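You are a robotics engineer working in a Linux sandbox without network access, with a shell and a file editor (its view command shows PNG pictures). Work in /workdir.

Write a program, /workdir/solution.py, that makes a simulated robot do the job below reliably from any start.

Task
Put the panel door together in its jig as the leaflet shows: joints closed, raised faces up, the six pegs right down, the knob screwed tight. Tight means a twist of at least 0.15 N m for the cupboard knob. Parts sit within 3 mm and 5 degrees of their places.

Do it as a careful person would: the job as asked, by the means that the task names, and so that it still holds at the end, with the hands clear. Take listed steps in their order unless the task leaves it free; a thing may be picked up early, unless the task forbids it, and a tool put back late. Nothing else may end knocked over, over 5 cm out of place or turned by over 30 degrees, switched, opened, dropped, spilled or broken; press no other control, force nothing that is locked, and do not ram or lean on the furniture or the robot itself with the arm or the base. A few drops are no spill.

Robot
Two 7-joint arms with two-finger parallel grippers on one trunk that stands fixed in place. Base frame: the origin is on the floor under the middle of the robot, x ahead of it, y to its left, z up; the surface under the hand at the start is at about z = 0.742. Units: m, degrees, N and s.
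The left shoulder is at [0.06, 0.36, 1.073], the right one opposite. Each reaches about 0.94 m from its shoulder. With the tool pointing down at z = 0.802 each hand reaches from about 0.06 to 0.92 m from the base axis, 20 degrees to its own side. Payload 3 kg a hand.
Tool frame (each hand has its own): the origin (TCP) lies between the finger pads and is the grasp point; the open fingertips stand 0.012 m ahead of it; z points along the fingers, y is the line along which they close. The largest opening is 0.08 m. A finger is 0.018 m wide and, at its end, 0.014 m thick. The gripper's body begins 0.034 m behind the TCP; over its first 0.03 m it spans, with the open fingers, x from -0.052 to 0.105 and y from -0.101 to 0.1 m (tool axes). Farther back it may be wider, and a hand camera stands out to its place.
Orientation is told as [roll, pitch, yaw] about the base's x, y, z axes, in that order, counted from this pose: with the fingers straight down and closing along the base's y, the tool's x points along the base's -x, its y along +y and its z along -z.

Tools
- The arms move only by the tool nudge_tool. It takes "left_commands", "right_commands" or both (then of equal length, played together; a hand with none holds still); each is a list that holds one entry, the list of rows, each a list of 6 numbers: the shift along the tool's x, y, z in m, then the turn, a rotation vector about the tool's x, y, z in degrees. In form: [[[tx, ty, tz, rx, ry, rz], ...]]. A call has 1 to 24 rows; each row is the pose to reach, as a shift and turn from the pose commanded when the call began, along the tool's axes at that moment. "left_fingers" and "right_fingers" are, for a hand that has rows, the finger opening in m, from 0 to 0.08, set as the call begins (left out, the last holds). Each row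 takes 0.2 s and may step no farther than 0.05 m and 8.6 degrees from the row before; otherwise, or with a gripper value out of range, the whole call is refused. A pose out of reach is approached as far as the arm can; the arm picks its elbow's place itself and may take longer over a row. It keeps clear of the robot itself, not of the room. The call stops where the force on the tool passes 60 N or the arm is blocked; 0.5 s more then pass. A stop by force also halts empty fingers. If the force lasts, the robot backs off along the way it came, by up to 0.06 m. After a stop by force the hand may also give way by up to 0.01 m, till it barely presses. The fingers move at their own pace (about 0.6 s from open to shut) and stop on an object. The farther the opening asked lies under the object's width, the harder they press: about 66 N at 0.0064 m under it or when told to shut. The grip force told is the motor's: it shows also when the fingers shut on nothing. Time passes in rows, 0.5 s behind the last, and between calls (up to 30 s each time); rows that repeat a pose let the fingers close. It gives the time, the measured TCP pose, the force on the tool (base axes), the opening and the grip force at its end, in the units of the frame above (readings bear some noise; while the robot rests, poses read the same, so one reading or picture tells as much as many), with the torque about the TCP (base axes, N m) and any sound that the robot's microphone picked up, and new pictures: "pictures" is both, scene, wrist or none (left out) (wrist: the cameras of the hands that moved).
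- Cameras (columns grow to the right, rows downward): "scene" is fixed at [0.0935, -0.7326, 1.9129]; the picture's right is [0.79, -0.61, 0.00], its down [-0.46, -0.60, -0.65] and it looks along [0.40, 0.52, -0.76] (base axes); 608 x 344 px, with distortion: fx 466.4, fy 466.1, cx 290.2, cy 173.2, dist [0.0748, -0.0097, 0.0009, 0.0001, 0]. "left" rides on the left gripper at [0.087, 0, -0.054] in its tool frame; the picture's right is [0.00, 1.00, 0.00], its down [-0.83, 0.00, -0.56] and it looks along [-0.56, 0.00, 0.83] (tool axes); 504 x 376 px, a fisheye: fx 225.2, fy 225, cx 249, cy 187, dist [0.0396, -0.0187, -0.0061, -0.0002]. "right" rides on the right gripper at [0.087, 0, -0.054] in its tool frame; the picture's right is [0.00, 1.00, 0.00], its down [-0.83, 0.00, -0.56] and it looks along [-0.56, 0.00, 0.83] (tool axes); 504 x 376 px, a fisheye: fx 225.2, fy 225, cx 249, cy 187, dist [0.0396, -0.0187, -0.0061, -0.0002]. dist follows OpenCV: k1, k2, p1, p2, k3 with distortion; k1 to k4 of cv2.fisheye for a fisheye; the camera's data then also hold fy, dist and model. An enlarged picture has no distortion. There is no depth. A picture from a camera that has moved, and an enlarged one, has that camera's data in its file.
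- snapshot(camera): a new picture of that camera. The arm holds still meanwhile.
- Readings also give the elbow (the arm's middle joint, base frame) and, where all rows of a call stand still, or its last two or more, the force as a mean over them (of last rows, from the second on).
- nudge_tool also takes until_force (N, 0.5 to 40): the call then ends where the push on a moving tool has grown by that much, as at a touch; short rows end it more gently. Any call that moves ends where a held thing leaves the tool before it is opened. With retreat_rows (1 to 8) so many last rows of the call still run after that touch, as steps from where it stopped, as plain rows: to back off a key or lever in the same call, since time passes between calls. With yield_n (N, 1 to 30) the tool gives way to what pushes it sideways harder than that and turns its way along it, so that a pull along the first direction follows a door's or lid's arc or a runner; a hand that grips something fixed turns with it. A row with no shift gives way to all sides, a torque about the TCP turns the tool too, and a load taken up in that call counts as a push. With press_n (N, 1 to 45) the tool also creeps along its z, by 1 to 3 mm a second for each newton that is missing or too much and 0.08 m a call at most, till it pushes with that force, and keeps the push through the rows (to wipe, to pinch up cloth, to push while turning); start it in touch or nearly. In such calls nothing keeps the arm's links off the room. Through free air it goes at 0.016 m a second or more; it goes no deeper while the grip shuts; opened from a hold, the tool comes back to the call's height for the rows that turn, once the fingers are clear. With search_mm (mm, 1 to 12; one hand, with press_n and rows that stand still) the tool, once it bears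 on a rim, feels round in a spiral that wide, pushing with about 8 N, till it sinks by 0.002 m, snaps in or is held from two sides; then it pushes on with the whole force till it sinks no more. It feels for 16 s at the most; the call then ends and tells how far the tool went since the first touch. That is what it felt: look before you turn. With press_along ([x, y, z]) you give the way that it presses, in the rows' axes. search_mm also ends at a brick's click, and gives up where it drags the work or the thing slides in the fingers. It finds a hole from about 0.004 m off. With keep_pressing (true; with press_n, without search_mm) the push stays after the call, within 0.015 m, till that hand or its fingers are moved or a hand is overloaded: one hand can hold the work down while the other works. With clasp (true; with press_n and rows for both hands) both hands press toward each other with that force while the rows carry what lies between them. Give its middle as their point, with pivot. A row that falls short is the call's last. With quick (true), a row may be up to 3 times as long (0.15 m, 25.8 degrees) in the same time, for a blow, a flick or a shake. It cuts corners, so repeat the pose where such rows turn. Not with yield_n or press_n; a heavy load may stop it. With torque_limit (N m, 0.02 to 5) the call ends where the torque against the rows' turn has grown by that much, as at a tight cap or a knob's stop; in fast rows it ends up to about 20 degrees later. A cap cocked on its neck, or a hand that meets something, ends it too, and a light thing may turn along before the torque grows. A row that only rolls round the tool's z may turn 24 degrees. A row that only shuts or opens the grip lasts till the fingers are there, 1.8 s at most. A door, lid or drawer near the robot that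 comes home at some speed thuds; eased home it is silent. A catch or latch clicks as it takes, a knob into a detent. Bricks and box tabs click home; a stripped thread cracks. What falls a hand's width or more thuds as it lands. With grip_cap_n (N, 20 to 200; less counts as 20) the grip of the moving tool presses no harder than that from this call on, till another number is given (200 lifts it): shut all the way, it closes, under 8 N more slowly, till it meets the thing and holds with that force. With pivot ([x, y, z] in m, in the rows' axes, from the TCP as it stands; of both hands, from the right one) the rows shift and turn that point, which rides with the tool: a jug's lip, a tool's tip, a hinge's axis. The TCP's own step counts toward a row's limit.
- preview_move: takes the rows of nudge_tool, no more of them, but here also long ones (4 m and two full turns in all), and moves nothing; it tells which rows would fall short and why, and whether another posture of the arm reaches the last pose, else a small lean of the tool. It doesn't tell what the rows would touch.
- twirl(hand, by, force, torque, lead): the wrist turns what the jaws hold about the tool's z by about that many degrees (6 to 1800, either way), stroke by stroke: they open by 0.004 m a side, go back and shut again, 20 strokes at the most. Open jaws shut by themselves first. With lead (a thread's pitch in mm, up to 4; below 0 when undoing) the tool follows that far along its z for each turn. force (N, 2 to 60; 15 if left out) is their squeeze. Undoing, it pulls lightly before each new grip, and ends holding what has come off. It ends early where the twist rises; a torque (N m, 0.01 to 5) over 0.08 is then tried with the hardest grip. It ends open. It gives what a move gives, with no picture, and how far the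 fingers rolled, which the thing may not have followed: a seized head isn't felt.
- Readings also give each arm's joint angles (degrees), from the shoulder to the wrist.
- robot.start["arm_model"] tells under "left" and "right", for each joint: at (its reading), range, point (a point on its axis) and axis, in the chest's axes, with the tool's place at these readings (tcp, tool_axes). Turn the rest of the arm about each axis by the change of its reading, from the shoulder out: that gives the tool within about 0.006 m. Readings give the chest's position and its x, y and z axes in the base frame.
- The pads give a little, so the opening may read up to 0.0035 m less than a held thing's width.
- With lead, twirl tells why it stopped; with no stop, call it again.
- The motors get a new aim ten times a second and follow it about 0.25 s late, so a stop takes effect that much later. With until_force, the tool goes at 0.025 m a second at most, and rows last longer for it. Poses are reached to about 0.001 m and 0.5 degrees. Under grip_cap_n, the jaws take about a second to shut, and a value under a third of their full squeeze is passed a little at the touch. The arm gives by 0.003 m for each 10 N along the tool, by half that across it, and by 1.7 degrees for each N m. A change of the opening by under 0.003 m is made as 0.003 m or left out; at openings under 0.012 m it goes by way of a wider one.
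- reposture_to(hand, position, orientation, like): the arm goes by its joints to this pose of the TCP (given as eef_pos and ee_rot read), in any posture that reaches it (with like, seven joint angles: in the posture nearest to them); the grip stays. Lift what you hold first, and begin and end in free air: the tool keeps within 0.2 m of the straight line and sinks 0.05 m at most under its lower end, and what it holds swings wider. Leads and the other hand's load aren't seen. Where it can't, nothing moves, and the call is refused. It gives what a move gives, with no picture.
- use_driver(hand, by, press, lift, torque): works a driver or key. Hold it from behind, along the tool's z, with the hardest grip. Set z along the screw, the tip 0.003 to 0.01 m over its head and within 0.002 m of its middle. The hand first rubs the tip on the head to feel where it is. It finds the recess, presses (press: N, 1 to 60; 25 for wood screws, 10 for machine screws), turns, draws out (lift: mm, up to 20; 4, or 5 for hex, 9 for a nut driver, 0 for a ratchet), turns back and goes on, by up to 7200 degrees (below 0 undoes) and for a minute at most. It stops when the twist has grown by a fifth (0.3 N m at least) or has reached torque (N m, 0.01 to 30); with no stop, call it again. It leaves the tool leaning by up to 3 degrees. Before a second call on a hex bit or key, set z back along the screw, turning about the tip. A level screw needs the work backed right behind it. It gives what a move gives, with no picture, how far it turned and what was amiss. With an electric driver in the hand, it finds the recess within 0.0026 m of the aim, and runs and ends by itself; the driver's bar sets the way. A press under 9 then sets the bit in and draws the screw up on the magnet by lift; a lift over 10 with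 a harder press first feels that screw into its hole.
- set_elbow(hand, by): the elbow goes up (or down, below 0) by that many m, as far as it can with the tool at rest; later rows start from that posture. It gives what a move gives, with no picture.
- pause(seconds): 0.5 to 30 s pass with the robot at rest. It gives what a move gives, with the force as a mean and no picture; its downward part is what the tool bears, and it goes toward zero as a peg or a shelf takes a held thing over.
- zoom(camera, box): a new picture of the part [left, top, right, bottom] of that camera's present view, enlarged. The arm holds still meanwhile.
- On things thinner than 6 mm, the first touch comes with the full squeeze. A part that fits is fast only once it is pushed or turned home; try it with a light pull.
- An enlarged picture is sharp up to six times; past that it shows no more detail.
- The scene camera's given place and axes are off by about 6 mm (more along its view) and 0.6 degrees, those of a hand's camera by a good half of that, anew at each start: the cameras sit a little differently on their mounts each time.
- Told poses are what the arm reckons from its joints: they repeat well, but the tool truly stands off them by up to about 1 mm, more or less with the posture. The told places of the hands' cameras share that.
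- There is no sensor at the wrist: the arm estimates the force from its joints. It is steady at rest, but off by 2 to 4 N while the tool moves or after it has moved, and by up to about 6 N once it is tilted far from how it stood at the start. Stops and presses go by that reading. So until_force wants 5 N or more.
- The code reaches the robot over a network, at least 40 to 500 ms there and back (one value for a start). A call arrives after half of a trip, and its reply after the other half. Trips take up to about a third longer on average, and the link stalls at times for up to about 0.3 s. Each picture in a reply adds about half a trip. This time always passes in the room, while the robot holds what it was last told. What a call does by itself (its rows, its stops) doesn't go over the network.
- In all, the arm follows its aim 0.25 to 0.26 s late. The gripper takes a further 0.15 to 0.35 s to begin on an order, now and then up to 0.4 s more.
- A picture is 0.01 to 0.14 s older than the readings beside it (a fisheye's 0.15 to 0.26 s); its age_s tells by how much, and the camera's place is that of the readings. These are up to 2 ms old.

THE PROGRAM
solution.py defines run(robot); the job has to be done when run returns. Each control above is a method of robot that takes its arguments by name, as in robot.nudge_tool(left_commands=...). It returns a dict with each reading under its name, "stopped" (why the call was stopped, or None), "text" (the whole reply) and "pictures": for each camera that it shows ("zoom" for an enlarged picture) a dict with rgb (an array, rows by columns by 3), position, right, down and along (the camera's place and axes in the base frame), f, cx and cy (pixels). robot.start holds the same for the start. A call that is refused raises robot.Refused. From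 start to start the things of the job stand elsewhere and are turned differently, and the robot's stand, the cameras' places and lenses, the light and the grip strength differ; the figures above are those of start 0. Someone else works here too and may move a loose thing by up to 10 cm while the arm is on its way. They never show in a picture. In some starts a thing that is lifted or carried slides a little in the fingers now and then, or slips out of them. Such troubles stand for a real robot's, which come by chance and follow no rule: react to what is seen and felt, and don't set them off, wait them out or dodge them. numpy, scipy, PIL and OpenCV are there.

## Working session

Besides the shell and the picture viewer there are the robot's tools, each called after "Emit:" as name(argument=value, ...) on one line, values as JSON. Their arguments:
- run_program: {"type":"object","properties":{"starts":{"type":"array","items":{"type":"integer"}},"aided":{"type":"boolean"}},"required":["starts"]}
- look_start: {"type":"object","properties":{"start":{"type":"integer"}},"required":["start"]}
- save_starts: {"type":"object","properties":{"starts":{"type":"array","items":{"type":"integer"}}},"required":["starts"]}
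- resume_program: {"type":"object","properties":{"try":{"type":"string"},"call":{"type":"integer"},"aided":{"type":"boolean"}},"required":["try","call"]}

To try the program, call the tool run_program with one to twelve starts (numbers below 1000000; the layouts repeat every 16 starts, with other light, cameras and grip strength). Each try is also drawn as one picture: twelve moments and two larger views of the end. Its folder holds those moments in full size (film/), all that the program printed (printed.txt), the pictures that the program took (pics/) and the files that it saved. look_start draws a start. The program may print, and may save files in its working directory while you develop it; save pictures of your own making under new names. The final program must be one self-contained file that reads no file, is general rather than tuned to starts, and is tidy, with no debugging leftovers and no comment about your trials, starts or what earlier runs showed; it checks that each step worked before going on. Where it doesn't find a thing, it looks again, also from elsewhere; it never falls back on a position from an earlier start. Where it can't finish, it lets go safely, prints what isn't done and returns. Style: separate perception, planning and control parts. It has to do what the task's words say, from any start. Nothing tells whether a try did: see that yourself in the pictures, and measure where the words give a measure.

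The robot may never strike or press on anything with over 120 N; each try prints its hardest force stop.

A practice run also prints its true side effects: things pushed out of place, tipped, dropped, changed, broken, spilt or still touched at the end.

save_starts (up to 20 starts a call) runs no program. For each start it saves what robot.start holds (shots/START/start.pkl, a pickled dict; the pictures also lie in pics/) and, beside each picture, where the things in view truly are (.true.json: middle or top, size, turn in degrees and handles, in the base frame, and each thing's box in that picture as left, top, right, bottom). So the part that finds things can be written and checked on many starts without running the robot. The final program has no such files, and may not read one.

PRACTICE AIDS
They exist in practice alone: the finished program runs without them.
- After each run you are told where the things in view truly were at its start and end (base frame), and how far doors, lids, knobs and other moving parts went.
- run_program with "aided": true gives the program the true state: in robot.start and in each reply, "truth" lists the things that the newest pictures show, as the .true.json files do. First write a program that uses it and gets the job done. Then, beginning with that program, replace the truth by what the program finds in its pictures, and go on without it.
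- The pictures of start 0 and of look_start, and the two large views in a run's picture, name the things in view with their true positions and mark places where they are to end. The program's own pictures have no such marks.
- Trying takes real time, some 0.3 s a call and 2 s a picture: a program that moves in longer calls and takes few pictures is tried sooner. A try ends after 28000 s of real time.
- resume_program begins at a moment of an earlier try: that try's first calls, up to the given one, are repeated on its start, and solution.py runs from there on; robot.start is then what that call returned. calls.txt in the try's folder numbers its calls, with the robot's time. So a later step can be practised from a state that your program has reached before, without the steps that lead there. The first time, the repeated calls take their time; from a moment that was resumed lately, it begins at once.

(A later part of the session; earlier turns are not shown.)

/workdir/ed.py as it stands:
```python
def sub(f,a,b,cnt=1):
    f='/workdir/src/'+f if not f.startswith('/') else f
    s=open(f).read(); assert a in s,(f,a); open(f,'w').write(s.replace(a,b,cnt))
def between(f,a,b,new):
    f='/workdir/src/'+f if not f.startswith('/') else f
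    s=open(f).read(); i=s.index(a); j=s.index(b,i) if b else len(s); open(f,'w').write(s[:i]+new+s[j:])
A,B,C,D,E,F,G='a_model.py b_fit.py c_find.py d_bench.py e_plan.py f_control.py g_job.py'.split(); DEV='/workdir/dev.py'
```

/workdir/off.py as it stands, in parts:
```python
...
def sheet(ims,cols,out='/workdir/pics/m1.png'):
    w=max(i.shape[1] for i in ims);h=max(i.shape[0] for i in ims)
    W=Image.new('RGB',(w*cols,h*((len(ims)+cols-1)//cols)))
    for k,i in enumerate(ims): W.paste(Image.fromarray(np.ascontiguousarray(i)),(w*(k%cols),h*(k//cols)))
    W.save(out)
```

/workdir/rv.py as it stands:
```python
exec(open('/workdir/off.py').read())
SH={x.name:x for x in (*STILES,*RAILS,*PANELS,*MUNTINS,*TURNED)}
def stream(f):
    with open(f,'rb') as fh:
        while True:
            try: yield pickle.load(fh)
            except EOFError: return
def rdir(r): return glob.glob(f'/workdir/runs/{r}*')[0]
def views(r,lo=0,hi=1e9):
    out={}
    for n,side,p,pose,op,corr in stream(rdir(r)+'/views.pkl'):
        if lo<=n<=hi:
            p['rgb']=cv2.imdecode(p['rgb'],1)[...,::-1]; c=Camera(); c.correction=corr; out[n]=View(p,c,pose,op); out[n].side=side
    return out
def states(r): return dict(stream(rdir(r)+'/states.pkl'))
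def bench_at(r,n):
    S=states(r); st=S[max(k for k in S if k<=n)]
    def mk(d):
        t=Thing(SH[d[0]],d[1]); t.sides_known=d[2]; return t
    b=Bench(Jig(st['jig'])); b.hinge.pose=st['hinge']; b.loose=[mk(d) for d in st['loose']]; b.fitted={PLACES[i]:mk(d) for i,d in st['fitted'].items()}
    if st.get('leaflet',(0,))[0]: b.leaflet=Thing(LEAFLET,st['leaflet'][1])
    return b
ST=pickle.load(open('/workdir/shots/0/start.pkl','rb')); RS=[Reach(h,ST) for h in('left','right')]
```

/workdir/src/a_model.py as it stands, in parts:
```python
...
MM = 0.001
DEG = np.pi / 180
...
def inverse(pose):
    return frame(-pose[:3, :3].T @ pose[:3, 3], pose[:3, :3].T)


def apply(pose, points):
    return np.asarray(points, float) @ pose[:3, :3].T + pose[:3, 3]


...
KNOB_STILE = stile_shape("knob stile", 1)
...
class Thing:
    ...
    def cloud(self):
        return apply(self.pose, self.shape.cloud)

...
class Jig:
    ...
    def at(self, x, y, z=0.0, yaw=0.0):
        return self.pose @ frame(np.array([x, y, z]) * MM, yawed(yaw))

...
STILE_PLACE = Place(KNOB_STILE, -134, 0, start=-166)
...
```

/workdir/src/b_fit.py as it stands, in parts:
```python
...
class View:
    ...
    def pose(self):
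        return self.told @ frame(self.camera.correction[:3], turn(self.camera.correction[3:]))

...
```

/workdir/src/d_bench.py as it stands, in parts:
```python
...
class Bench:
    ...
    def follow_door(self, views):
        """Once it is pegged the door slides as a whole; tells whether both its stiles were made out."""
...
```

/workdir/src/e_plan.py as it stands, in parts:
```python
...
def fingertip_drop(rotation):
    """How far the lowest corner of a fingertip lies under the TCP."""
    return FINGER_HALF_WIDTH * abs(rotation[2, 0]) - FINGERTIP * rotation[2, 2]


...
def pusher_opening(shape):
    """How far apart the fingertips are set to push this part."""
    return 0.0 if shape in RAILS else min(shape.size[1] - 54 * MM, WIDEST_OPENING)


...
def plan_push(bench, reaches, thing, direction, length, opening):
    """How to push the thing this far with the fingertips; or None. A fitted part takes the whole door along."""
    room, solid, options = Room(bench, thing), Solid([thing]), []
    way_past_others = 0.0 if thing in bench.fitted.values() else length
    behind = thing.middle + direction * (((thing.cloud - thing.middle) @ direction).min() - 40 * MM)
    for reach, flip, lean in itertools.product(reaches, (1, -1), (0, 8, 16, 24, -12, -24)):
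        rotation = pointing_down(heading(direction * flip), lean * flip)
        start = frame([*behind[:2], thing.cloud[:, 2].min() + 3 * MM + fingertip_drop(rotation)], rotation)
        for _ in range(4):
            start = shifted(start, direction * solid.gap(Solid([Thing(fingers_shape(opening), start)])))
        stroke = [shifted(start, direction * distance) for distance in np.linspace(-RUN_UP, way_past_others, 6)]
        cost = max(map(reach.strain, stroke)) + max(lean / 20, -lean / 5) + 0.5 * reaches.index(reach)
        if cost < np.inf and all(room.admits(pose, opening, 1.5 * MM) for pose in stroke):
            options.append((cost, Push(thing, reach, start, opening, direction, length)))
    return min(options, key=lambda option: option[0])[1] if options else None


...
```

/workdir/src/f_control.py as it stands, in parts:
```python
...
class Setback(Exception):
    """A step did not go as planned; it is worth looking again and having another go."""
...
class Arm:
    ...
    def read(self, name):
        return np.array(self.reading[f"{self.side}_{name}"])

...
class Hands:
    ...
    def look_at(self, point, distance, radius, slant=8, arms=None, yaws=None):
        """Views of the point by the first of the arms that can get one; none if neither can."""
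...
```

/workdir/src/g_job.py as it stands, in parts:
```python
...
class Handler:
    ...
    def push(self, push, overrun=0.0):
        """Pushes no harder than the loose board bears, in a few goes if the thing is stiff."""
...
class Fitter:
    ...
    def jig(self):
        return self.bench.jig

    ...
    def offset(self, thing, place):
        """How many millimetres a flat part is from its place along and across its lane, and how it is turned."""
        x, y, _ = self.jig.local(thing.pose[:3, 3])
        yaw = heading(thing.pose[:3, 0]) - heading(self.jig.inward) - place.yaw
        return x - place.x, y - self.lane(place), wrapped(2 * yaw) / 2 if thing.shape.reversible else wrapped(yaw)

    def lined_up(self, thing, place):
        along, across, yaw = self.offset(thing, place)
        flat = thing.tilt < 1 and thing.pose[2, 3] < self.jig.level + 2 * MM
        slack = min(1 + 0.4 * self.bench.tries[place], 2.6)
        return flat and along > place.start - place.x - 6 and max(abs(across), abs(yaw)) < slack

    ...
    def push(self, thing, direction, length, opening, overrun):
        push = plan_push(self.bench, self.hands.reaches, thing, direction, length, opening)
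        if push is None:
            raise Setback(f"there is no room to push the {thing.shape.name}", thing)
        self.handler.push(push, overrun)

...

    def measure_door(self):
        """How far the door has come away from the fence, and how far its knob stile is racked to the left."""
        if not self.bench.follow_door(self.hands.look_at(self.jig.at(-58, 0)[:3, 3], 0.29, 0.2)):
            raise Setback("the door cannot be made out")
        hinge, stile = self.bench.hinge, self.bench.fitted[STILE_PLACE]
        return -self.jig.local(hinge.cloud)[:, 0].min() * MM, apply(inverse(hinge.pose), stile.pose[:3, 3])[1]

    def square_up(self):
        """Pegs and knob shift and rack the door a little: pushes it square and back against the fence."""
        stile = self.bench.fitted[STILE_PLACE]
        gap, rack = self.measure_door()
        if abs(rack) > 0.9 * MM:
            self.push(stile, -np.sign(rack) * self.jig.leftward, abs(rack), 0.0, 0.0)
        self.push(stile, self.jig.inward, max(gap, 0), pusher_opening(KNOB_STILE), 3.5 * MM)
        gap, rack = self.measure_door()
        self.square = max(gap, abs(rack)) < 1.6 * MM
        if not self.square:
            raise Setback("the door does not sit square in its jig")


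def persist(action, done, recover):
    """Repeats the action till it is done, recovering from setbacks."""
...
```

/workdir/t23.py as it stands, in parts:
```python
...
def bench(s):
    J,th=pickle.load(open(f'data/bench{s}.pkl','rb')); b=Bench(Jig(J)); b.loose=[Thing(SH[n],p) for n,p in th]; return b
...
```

```bash
cd /workdir && python - <<'E'
exec(open('ed.py').read())
sub(E,"    way_past_others = 0.0 if thing in bench.fitted.values() else length\n","    way_past_others, height = (0.0, 10 * MM) if thing in bench.fitted.values() else (length, 3 * MM)\n")
sub(E,"thing.cloud[:, 2].min() + 3 * MM + fingertip_drop(rotation)]","thing.cloud[:, 2].min() + height + fingertip_drop(rotation)]")
sub(G,"abs(rack), 0.0, 0.0)","abs(rack), 0.0, 0.5 * MM)")
E
cat dev.py; cat build.py; grep -n "ADVANCE\|FITTED" runs/020_start66/log.txt | tail -3 | cut -c1-200; awk -F'[][ ]' '$2>=578 && $2<=590' runs/020_start66/log.txt | cut -c1-160
```

```text
# ---------------------------------------------------------------- development harness (not in the final program)
import pickle as _pk, time as _tm, traceback as _tb, os as _os
np.set_printoptions(precision=1, suppress=True, linewidth=200)
_SH = {x.name: x for x in (*STILES, *RAILS, *PANELS, *MUNTINS, *TURNED)}
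_G = dict(n=0, t=0.0, hands=None, log=None)
def L(*a):
    if _G['log'] is None: _G['log'] = open('log.txt', 'w')
    print(f"[{_G['n']} {_G['t']:.0f}s]", *a, file=_G['log'], flush=True)
class _Stop(BaseException): pass
class _Rob:
    def __init__(s, r): s._r = r; s.start = dict(r.start); s.Refused = r.Refused
    def __getattr__(s, k):
        f = getattr(s._r, k)
        def g(**kw):
            _G['n'] += 1
            try: out = f(**kw)
            except s.Refused as e: L('REFUSED', k, e); raise
            _G['t'] = out.get('time_s', _G['t'])
            if k in ('snapshot', 'zoom'):
                arm = [a for a in _G['hands'].arms if a.side == kw['camera']][0]
                p = dict(list(out['pictures'].values())[0]); p['rgb'] = cv2.imencode('.jpg', np.asarray(p['rgb'])[..., ::-1], [cv2.IMWRITE_JPEG_QUALITY, 97, cv2.IMWRITE_JPEG_SAMPLING_FACTOR, 0x111111])[1]
                with open('views.pkl', 'ab') as fh: _pk.dump((_G['n'], arm.side, p, arm.pose, arm.opening, arm.camera.correction), fh)
            else:
                notes = [l for l in out['text'].split('\n') if l and not l.startswith(('left_', 'right_', 'time_s', 'chest', 'truth', 'left joints allow', 'right joints allow'))]
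                side = kw.get('hand') or ('left' if 'left_commands' in kw else 'right')
                if (out['stopped'] and 'as much as was asked' not in out['text']) or k == 'twirl' or 'press_n' in kw or ('reach' in out['text'] and k != 'set_elbow') or 'sound' in out['text'] or VERBOSE:
                    L('   ', k, side, out['stopped'] if k == 'twirl' else '', {a: b for a, b in kw.items() if 'commands' not in a and a != 'press_along'}, 'F', np.array(out.get(side + '_wrist_force', 0)), ' | '.join(notes)[:420])
            if _G['t'] > MAX_T: raise _Stop()
            return out
        return g
def _where(t):
    j = _G['hands'].bench.jig
    return f"{t.shape.name}@{j.local(t.pose[:3, 3])} yaw {wrapped(heading(t.pose[:3, 0]) - heading(j.inward)):.1f} tilt {t.tilt:.0f} s{t.score:.2f}"
def _fmt(a):
    if isinstance(a, Thing): return _where(a)
    if isinstance(a, Transfer): return _where(a.thing)
    if isinstance(a, Place): return f"->({a.x},{a.y})"
    if isinstance(a, Arm): return a.side
    return ''
def _wrap(cls, name, before=None, after=None):
    f = getattr(cls, name) if cls else globals()[name]
    def g(*a, **k):
        if before: before(*a, **k)
        out = f(*a, **k)
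        if after: after(out, *a, **k)
        return out
    if cls: setattr(cls, name, g)
    else: globals()[name] = g
def _save(fitter):
    b = fitter.bench; d = lambda t: (t.shape.name, t.pose, t.sides_known)
    st = dict(jig=b.jig.pose, hinge=b.hinge.pose, leaflet=(b.leaflet.shape is LEAFLET, b.leaflet.pose), loose=[d(t) for t in b.loose], fitted={PLACES.index(p): d(t) for p, t in b.fitted.items()},
              cams={a.side: (a.camera.correction, a.lens) for a in fitter.hands.arms}, line_ups={PLACES.index(p): n for p, n in b.tries.items()}, order=[a.side for a in fitter.hands.arms], model=fitter.hands.arm.robot.start['arm_model'])
    with open('states.pkl', 'ab') as fh: _pk.dump((_G['n'], st), fh)
    if len(b.fitted) >= STOP_AFTER: raise _Stop()
_wrap(Fitter, 'advance', _save)
for _c, _ns in ((Fitter, 'line_up push_home start_peg press_peg start_knob tighten_knob'), (Handler, 'park move make_room put_back')):
    for _n in _ns.split(): _wrap(_c, _n, lambda s, *a, _n=_n, **k: L(_n.upper(), *map(_fmt, a)))
_wrap(Fitter, 'knob_height', after=lambda o, *a: L('   knob height', round(o / MM, 1)))
_wrap(Fitter, 'measure_door', after=lambda o, *a: L('DOOR gap, rack', np.array(o) / MM))
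_wrap(Fitter, 'record', lambda s, t, p: L('DONE', _where(t)))
_wrap(Bench, 'find_leaflet', after=lambda o, s, v: L(_where(s.leaflet)))
_wrap(Scout, 'find_groove', lambda s, *a: L('GROOVE', *map(_fmt, a)))
_wrap(Scout, 'find_again', lambda s, *a: L('FIND AGAIN', [x.name for x in s.hands.bench.missing()]))
_wrap(Hands, '__init__', after=lambda o, s, r: _G.update(hands=s))
_wrap(None, 'calibrate', after=lambda o, c, t, v: L('calibrated', round(o, 2), c.correction[:3] / MM, (c.correction[3:] / DEG).round(2).tolist(), _where(t)))
_wrap(Bench, 'refine_camera', after=lambda o, s, c, v: L('refined', c.correction[:3] / MM, (c.correction[3:] / DEG).round(2).tolist()))
_wrap(Bench, 'refit_jig', after=lambda o, s, v: L('jig', round(o, 2), s.jig.pose[:3, 3] / MM, round(heading(s.jig.inward), 2)))
_wrap(Bench, 'find_missing', lambda s, v: _G.update(old=list(s.loose)), lambda o, s, v: [L('   found', _where(t), '' if t.sides_known else 'groove?') for t in s.loose if t not in _G['old']])
_wrap(Handler, 'grip', lambda s, o: L('   plan', (o.reach.side, (o.grasp.pose[:3, 3] / MM).round().tolist(), 'lean', round(angle_between(o.grasp.pose[:3, 2], -UP) * -np.sign(o.grasp.pose[2, 0])), 'open', round(o.opening / MM), 'goal', s.bench.jig.local(o.goal[:3, 3]).round(1).tolist())))
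def _d(a, b, R): return f"{(R.T @ (a[:3, 3] - b[:3, 3])) / MM} {R.T @ turn_vector(a[:3, :3] @ b[:3, :3].T) / DEG}"
_wrap(None, 'refit_in_hand', after=lambda o, t, tool, *a: L('   in hand', t.shape.name, _d(o.pose, t.pose, tool[:3, :3]), round(o.score, 2), 'width', round(_G['hands'].arm.opening / MM, 1)))
_wrap(Bench, 'refit', lambda s, t, *a, **k: _G.update(p=t.pose), lambda o, s, t, *a, **k: (t in s.loose or not o or np.abs(t.pose - _G['p'])[:3, 3].max() > 0.7 * MM) and L('   refit', _where(t), 'moved', _d(t.pose, _G['p'], s.jig.pose[:3, :3])))
_wrap(Arm, 'feel', after=lambda o, s, goal, *a, **k: L('   feel', o, 'left', (_G['hands'].bench.jig.pose[:3, :3].T @ (goal - s.pose)[:3, 3]) / MM, 'F', s.read('wrist_force')))
_wrap(Setback, '__init__', lambda s, m, *a: L('SETBACK', m))
_wrap(Arm, 'use', lambda s, *a, **k: _G.update(j=s.read('joint angles').round().tolist(), q=s.pose), lambda o, s, *a, **k: L('   joints', _G['j'], '->', s.read('joint angles').round().tolist(), _d(s.pose, _G['q'], np.eye(3))))
for _n in ('press_down', 'search_down'): _wrap(Arm, _n, lambda s, *a, **k: _G.update(q=s.pose), lambda o, s, *a, **k: L('   went', _d(s.pose, _G['q'], np.eye(3))))
if DROPS:
    import random as _rd
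    _bring = Handler.bring
    def _dropping(s, transfer, height):
        if 'rng' not in _G: _G['rng'] = _rd.Random(round(s.bench.jig.pose[0, 3] * 1e6)); _G['drops'] = 0
        rng = _G['rng']
        if rng.random() < DROPS:
            arm = s.hands.arm; arm.step(UP * 25 * MM)
            route = plan_route(arm.reach, arm.aim, shifted(transfer.goal @ transfer.grasp.pose, UP * height), s.hands.room, arm.opening, arm.load)
            k = rng.randrange(len(route)); L('PRACTICE DROP', arm.load.shape.name, k, len(route), s.bench.jig.local((route[k] @ arm.load.pose)[:3, 3]))
            arm.follow(route[:k + 1])
            arm.nudge(route[k:k + 4], arm.opening + 6 * MM)
        return _bring(s, transfer, height)
    Handler.bring = _dropping
if SKIP:
    LEAFLET_STEPS[1:4] = []
_persist = persist
def persist(action, done, recover):
    b = _G['hands'].bench
    if not (b and b.loose + list(b.fitted) and (done() or not b.open_places() and action.__name__ != 'square_up')): _persist(action, done, recover)
_run = run
def run(robot):
    r = _Rob(robot); t0 = _tm.time()
    if RESUME:
        st = _pk.loads(RESUME)
        r.start['arm_model'] = st['model']
        r.start.update(robot.pause(seconds=0.5)); _G['n'] = RESUME_N + 1
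        r.start['pictures'] = {h: {'position': np.zeros(3)} for h in ('left', 'right')}
        def stock(s):
            def mk(d):
                t = Thing(_SH[d[0]], d[1]); t.sides_known = d[2]; return t
            b = s.hands.bench = Bench(Jig(st['jig'])); b.hinge.pose = st['hinge']
            if st.get('leaflet', (0,))[0]: b.leaflet = Thing(LEAFLET, st['leaflet'][1])
            b.loose = [mk(d) for d in st['loose']]; b.fitted = {PLACES[i]: mk(d) for i, d in st['fitted'].items()}
            b.tries.update({PLACES[i]: n for i, n in st.get('line_ups', {}).items()})
            for a in s.hands.arms: a.camera.correction, a.lens = st['cams'][a.side]
            s.hands.arms.sort(key=lambda a: st['order'].index(a.side))
            return b
        Scout.take_stock = stock
    try: (EXPERIMENT or _run)(r)
    except _Stop: print('stopped early')
    except Exception: L(_tb.format_exc()); print(_tb.format_exc()[-300:])
    b = _G['hands'].bench
    print('fitted', b and len(b.fitted), 'calls', _G['n'], 'sim', round(_G['t']), 'real', round(_tm.time() - t0))
"""build.py final | build.py dev [stop=N] [maxt=S] [resume=RUN:CALL] [exp=file] [v=1]"""
import sys,glob,pickle
src=''.join(open(f).read() for f in sorted(glob.glob('/workdir/src/*.py')))
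def stream(f):
    with open(f,'rb') as fh:
        while True:
            try: yield pickle.load(fh)
            except EOFError: return
if sys.argv[1]=='dev':
    o=dict(a.split('=') for a in sys.argv[2:]); res=None; n=0
    if 'resume' in o:
        r,n=o['resume'].split(':'); n=int(n); S=dict(stream(glob.glob(f'/workdir/runs/{r}*/states.pkl')[0]))
        assert n in S,list(S); res=pickle.dumps(S[n])
    src+=f"\nSTOP_AFTER={o.get('stop',99)}\nMAX_T={o.get('maxt',4000)}\nDROPS={o.get('drops',0)}\nSKIP={o.get('skip',0)}\nVERBOSE={o.get('v',0)}\nRESUME={res!r}\nRESUME_N={n}\nEXPERIMENT=None\n"+open('/workdir/dev.py').read()
    if 'exp' in o: src+=open(o['exp']).read()
compile(src,'solution.py','exec'); open('/workdir/solution.py','w').write(src)
[579 1076s]    feel False left [ 0.4 -0.1 -0.5] F [-0.5  0.8 -0.9]
[580 1106s]     twirl left the twist at the wrist rose to the torque asked for {'hand': 'left', 'by': 360, 'lead': 1.0, 'torque': 0.24} F [-0.1  1.3 -0.2] finge
[580 1106s]    joints [18.0, 35.0, -0.0, 112.0, 1.0, 33.0, 23.0] -> [-4.0, 38.0, 22.0, 111.0, -25.0, 35.0, -80.0] [-0.6 -0.7 -1.3] [   0.2    0.3 -120.2]
[585 1115s]    refit hinge stile@[18.  -1.2  0. ] yaw -0.3 tilt 0 s0.64 moved [ 2.9 -0.5  0. ] [ 0.   0.  -0.1]
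[585 1115s]    knob height 0.2
[585 1115s] DONE knob@[-138.8  -45.5   20.2] yaw -0.1 tilt 0 s0.79
[588 1118s]    refit hinge stile@[17.  -0.4  0. ] yaw -0.2 tilt 0 s0.90 moved [ 2.3 -0.3  0. ] [ 0.   0.  -0.1]
[588 1118s] DOOR gap, rack [ 1.7 -0.1]
[588 1118s] SETBACK there is no room to push the knob stile
[589 1120s] FIND AGAIN []
```

```bash
cd /workdir && ls runs/020_start66 runs | head -80; grep -E "DONE knob stile|refit (hinge|knob) stile" runs/020_start66/log.txt | cut -c1-140 | tail -30; grep -n "HINGE_POSE =\|STILE_PLACE =\|PEG_PLACES\s*=" src/a_model.py
```

```text
runs:
002_start1
003_start1
004_start1
006_start10
007_start10
008_start0
008_start10
009_start12
009_start13
009_start14
009_start15
009_start2
009_start3
009_start4
009_start6
009_start8
009_start9
010_start0
011_start0
012_start0
013_start0
014_start0
015_start3
015_start4
015_start6
016_start0
016_start33
016_start34
016_start37
016_start38
016_start39
016_start43
016_start44
016_start45
016_start47
017_start50
017_start51
017_start52
017_start54
017_start56
017_start57
017_start58
017_start59
017_start60
017_start61
017_start62
017_start63
018_start59
019_start62
020_start64
020_start66
020_start67
020_start72
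020_start76
020_start78

runs/020_start66:
calls.txt
film
film.png
log.txt
pics
printed.txt
solution.py
states.pkl
views.pkl
[230 395s]    refit hinge stile@[17.8  0.9  0. ] yaw 0.0 tilt 0 s0.90 moved [-0.2  0.9  0. ] [0. 0. 0.]
[243 425s]    refit hinge stile@[18.2 -1.   0. ] yaw -0.1 tilt 0 s0.86 moved [ 0.2 -1.   0. ] [ 0.   0.  -0.1]
[330 590s]    refit hinge stile@[17.2  0.5  0. ] yaw 0.1 tilt 0 s0.88 moved [-0.8  0.5  0. ] [0.  0.  0.1]
[342 615s]    refit hinge stile@[18.8 -0.9  0. ] yaw -0.0 tilt 0 s0.87 moved [ 0.8 -0.9  0. ] [ 0.  0. -0.]
[368 662s]    refit knob stile@[-255.4   -0.6    0. ] yaw 0.1 tilt 0 s0.95 moved [-0.2 -0.6  0. ] [0.  0.  0.1]
[382 683s]    refit knob stile@[-165.2    0.3    0. ] yaw -0.2 tilt 0 s0.94 moved [ 0.8 -0.2  0. ] [ 0.   0.  -0.2]
[393 698s]    refit knob stile@[-134.1   -0.     0. ] yaw 0.1 tilt 0 s0.87 moved [-0.1 -0.3  0. ] [0.  0.  0.3]
[393 698s] DONE knob stile@[-134.1   -0.     0. ] yaw 0.1 tilt 0 s0.87
[403 712s]    refit hinge stile@[17.9 -0.7  0. ] yaw 0.0 tilt 0 s0.91 moved [-0.1 -0.7  0. ] [0. 0. 0.]
[492 834s]    refit knob stile@[-134.5   -0.7    0. ] yaw 0.0 tilt 0 s0.89 moved [-0.5 -0.7  0. ] [ 0.  0. -0.]
[561 981s]    refit hinge stile@[18.6 -0.9  0. ] yaw -0.0 tilt 0 s0.76 moved [ 2.6 -0.7  0. ] [0.  0.  0.2]
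[585 1115s]    refit hinge stile@[18.  -1.2  0. ] yaw -0.3 tilt 0 s0.64 moved [ 2.9 -0.5  0. ] [ 0.   0.  -0.1]
[588 1118s]    refit hinge stile@[17.  -0.4  0. ] yaw -0.2 tilt 0 s0.90 moved [ 2.3 -0.3  0. ] [ 0.   0.  -0.1]
[592 1122s]    refit hinge stile@[17.  -0.5  0. ] yaw -0.2 tilt 0 s0.90 moved [ 2.3 -0.3  0. ] [ 0.   0.  -0.1]
[596 1125s]    refit hinge stile@[17.1 -0.3  0. ] yaw -0.2 tilt 0 s0.90 moved [ 2.3 -0.3  0. ] [ 0.   0.  -0.1]
[600 1129s]    refit hinge stile@[17.1 -0.3  0. ] yaw -0.2 tilt 0 s0.90 moved [ 2.2 -0.3  0. ] [ 0.   0.  -0.1]
[604 1133s]    refit hinge stile@[16.9 -0.3  0. ] yaw -0.3 tilt 0 s0.90 moved [ 2.3 -0.3  0. ] [ 0.   0.  -0.1]
[608 1136s]    refit hinge stile@[17.  -0.4  0. ] yaw -0.3 tilt 0 s0.89 moved [ 2.3 -0.3  0. ] [ 0.   0.  -0.1]
[612 1140s]    refit hinge stile@[17.2 -0.5  0. ] yaw -0.2 tilt 0 s0.89 moved [ 2.3 -0.3  0. ] [ 0.   0.  -0.1]
[616 1144s]    refit hinge stile@[17.1 -0.7  0. ] yaw -0.2 tilt 0 s0.90 moved [ 2.2 -0.3  0. ] [ 0.   0.  -0.1]
295:HINGE_POSE = frame([18 * MM, 0, 0])
364:STILE_PLACE = Place(KNOB_STILE, -134, 0, start=-166)
```

```bash
cd /workdir && for s in 64 67 72 76 78; do grep -E "refit (hinge|knob) stile|DOOR" runs/020_start$s/log.txt | cut -c1-140 | tail -3; done; cat > t38.py <<'E'
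exec(open('rv.py').read())
ims=[]
for r,n in (('020_start66',588),('020_start78',580)):
    V=views(r,n-1,n); v=V[n]; print(v.rgb.shape)
    ims.append(cv2.resize(v.rgb.clip(0,255).astype(np.uint8)[::-1,::-1],(800,800),interpolation=cv2.INTER_CUBIC))
sheet(ims,2)
E
python t38.py
```

```text
[669 1134s] DOOR gap, rack [ 1.5 -0.4]
[673 1138s]    refit hinge stile@[17.3  0.2  0. ] yaw -0.3 tilt 0 s0.83 moved [ 2.  -0.3  0. ] [ 0.   0.  -0.3]
[673 1138s] DOOR gap, rack [ 1.5 -0.5]
[686 1185s] DOOR gap, rack [ 0.7 -0.8]
[690 1188s]    refit hinge stile@[17.8 -0.2  0. ] yaw -0.2 tilt 0 s0.85 moved [1.6 0.7 0. ] [ 0.  0. -0.]
[690 1188s] DOOR gap, rack [ 0.9 -0.8]
[825 1780s] DOOR gap, rack [ 1.  -0.4]
[829 1785s]    refit hinge stile@[17.7 -0.8  0. ] yaw -0.3 tilt 0 s0.89 moved [1.2 0.  0. ] [ 0.   0.  -0.1]
[829 1785s] DOOR gap, rack [ 1.  -0.4]
[606 1166s] DOOR gap, rack [ 1.5 -0. ]
[610 1169s]    refit hinge stile@[17.3 -0.1  0. ] yaw 0.3 tilt 0 s0.69 moved [ 1.4 -0.   0. ] [ 0.  0. -0.]
[610 1169s] DOOR gap, rack [ 1.4 -0.1]
[565 1112s]    refit hinge stile@[18.1  0.4  0. ] yaw 0.0 tilt 0 s0.86 moved [ 1.5 -3.3  0. ] [ 0.   0.  -0.4]
[565 1112s] DOOR gap, rack [-0.1  2.4]
[580 1137s] DOOR gap, rack [-0.1  0.2]
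(504, 504, 3)
(504, 504, 3)
```

View /workdir/pics/m1.png

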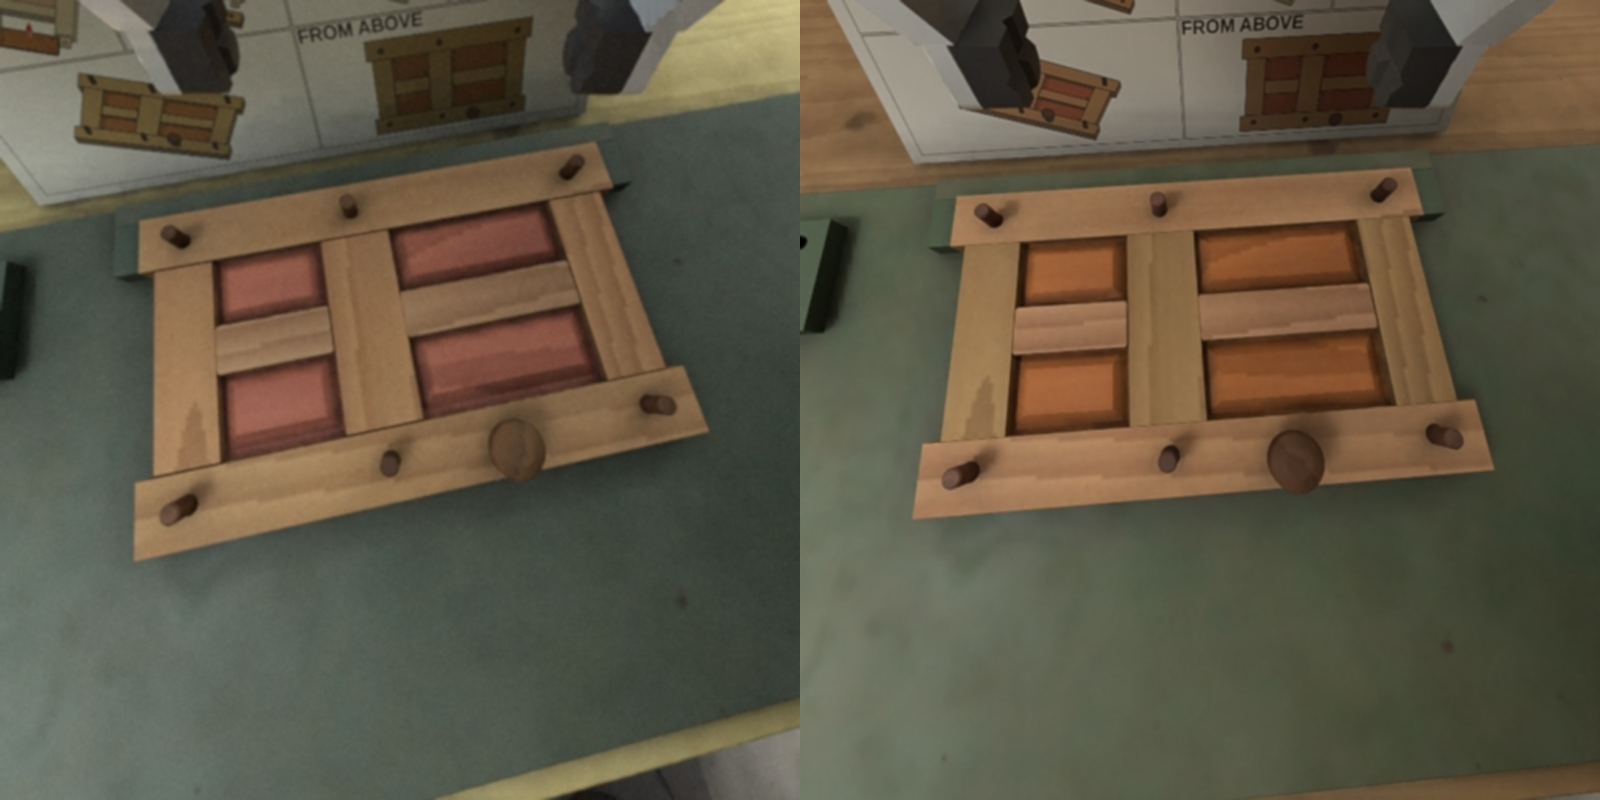

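```bash
cd /workdir && python - <<'E'
exec(open('ed.py').read())
sub(G,'''        along, across, yaw = self.offset(thing, place)
        widest_gap = -along + abs(yaw) * DEG * thing.shape.size[1] / MM / 2
        if widest_gap > 1.6 or''','''        along, across, yaw = self.offset(thing, place)
        if self.widest_gap(thing, place) > 1.6 * MM or''')
sub(G,'''    def lined_up(self, thing, place):''','''    def widest_gap(self, thing, place):
        along, _, yaw = self.offset(thing, place)
        return -along * MM + abs(yaw) * DEG * thing.shape.size[1] / 2

    def lined_up(self, thing, place):''')
between(G,"    def measure_door(self):","def persist(",'''    def measure_door(self):
        """How far the knob stile has come away from its place, and how far it is racked to the left."""
        if not self.bench.follow_door(self.hands.look_at(self.jig.at(-58, 0)[:3, 3], 0.29, 0.2)):
            raise Setback("the door cannot be made out")
        stile = self.bench.fitted[STILE_PLACE]
        return self.widest_gap(stile, STILE_PLACE), apply(inverse(self.bench.hinge.pose), stile.pose[:3, 3])[1]

    def square_up(self):
        """Pegs and knob loosen and rack the door a little: pushes it square, shut and back against the fence."""
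        stile = self.bench.fitted[STILE_PLACE]
        gap, rack = self.measure_door()
        if abs(rack) > 0.9 * MM:
            self.push(stile, -np.sign(rack) * self.jig.leftward, abs(rack), 0.0, 0.5 * MM)
        self.push(stile, self.jig.inward, max(gap, 0), pusher_opening(KNOB_STILE), 3.5 * MM)
        gap, rack = self.measure_door()
        self.square = max(gap, abs(rack)) < 1.6 * MM
        if not self.square:
            raise Setback("the door does not sit shut and square in its jig")


''')
E
python - <<'E'
import sys; sys.argv=['x']
exec(open('/workdir/rv.py').read())
print(list(states('020_start66'))[-4:], list(states('020_start64'))[-4:])
E
tail -n 40 runs/020_start66/calls.txt | head -5; sed -n 555,566p runs/020_start66/calls.txt | cut -c1-100
```

```text
[518, 532, 536, 561] [570, 584, 589, 615]
579 1076.5 s nudge_tool
580 1106.2 s twirl
581 1110.8 s nudge_tool
582 1111.9 s nudge_tool
583 1114.7 s nudge_tool
555 973.8 s nudge_tool
556 975.5 s nudge_tool
557 977.1 s nudge_tool
558 978.4 s nudge_tool
559 981.1 s nudge_tool
560 981.4 s snapshot
561 981.8 s zoom
562 984.4 s nudge_tool
563 984.7 s snapshot
564 985.0 s zoom
565 986.4 s nudge_tool
566 988.2 s nudge_tool
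```

```bash
cd /workdir && python build.py dev drops=0.08 && python sim.py 4 13 2>&1 | cut -c1-400
```

```text
4 FAIL 16 467s cpu18 PARK peg:l endrail:l lockrai:l PARK shortmu:l endrail:l longpan:r shortpa:r shortmu:l longmun:r shortpa:r longpan:r knobsti:l peg:lx6 knob:l SETBACK the knob came down beside its screw
13 FAIL 16 487s cpu18 endrail:l PARK endrail:lx2 PARK shortmu:l lockrai:l shortpa:r longpan:r shortmu:l longmun:r shortpa:r longpan:r knobsti:r peg:l20 peg:lx5 knob:r SETBACK the knob came down beside its screw
```

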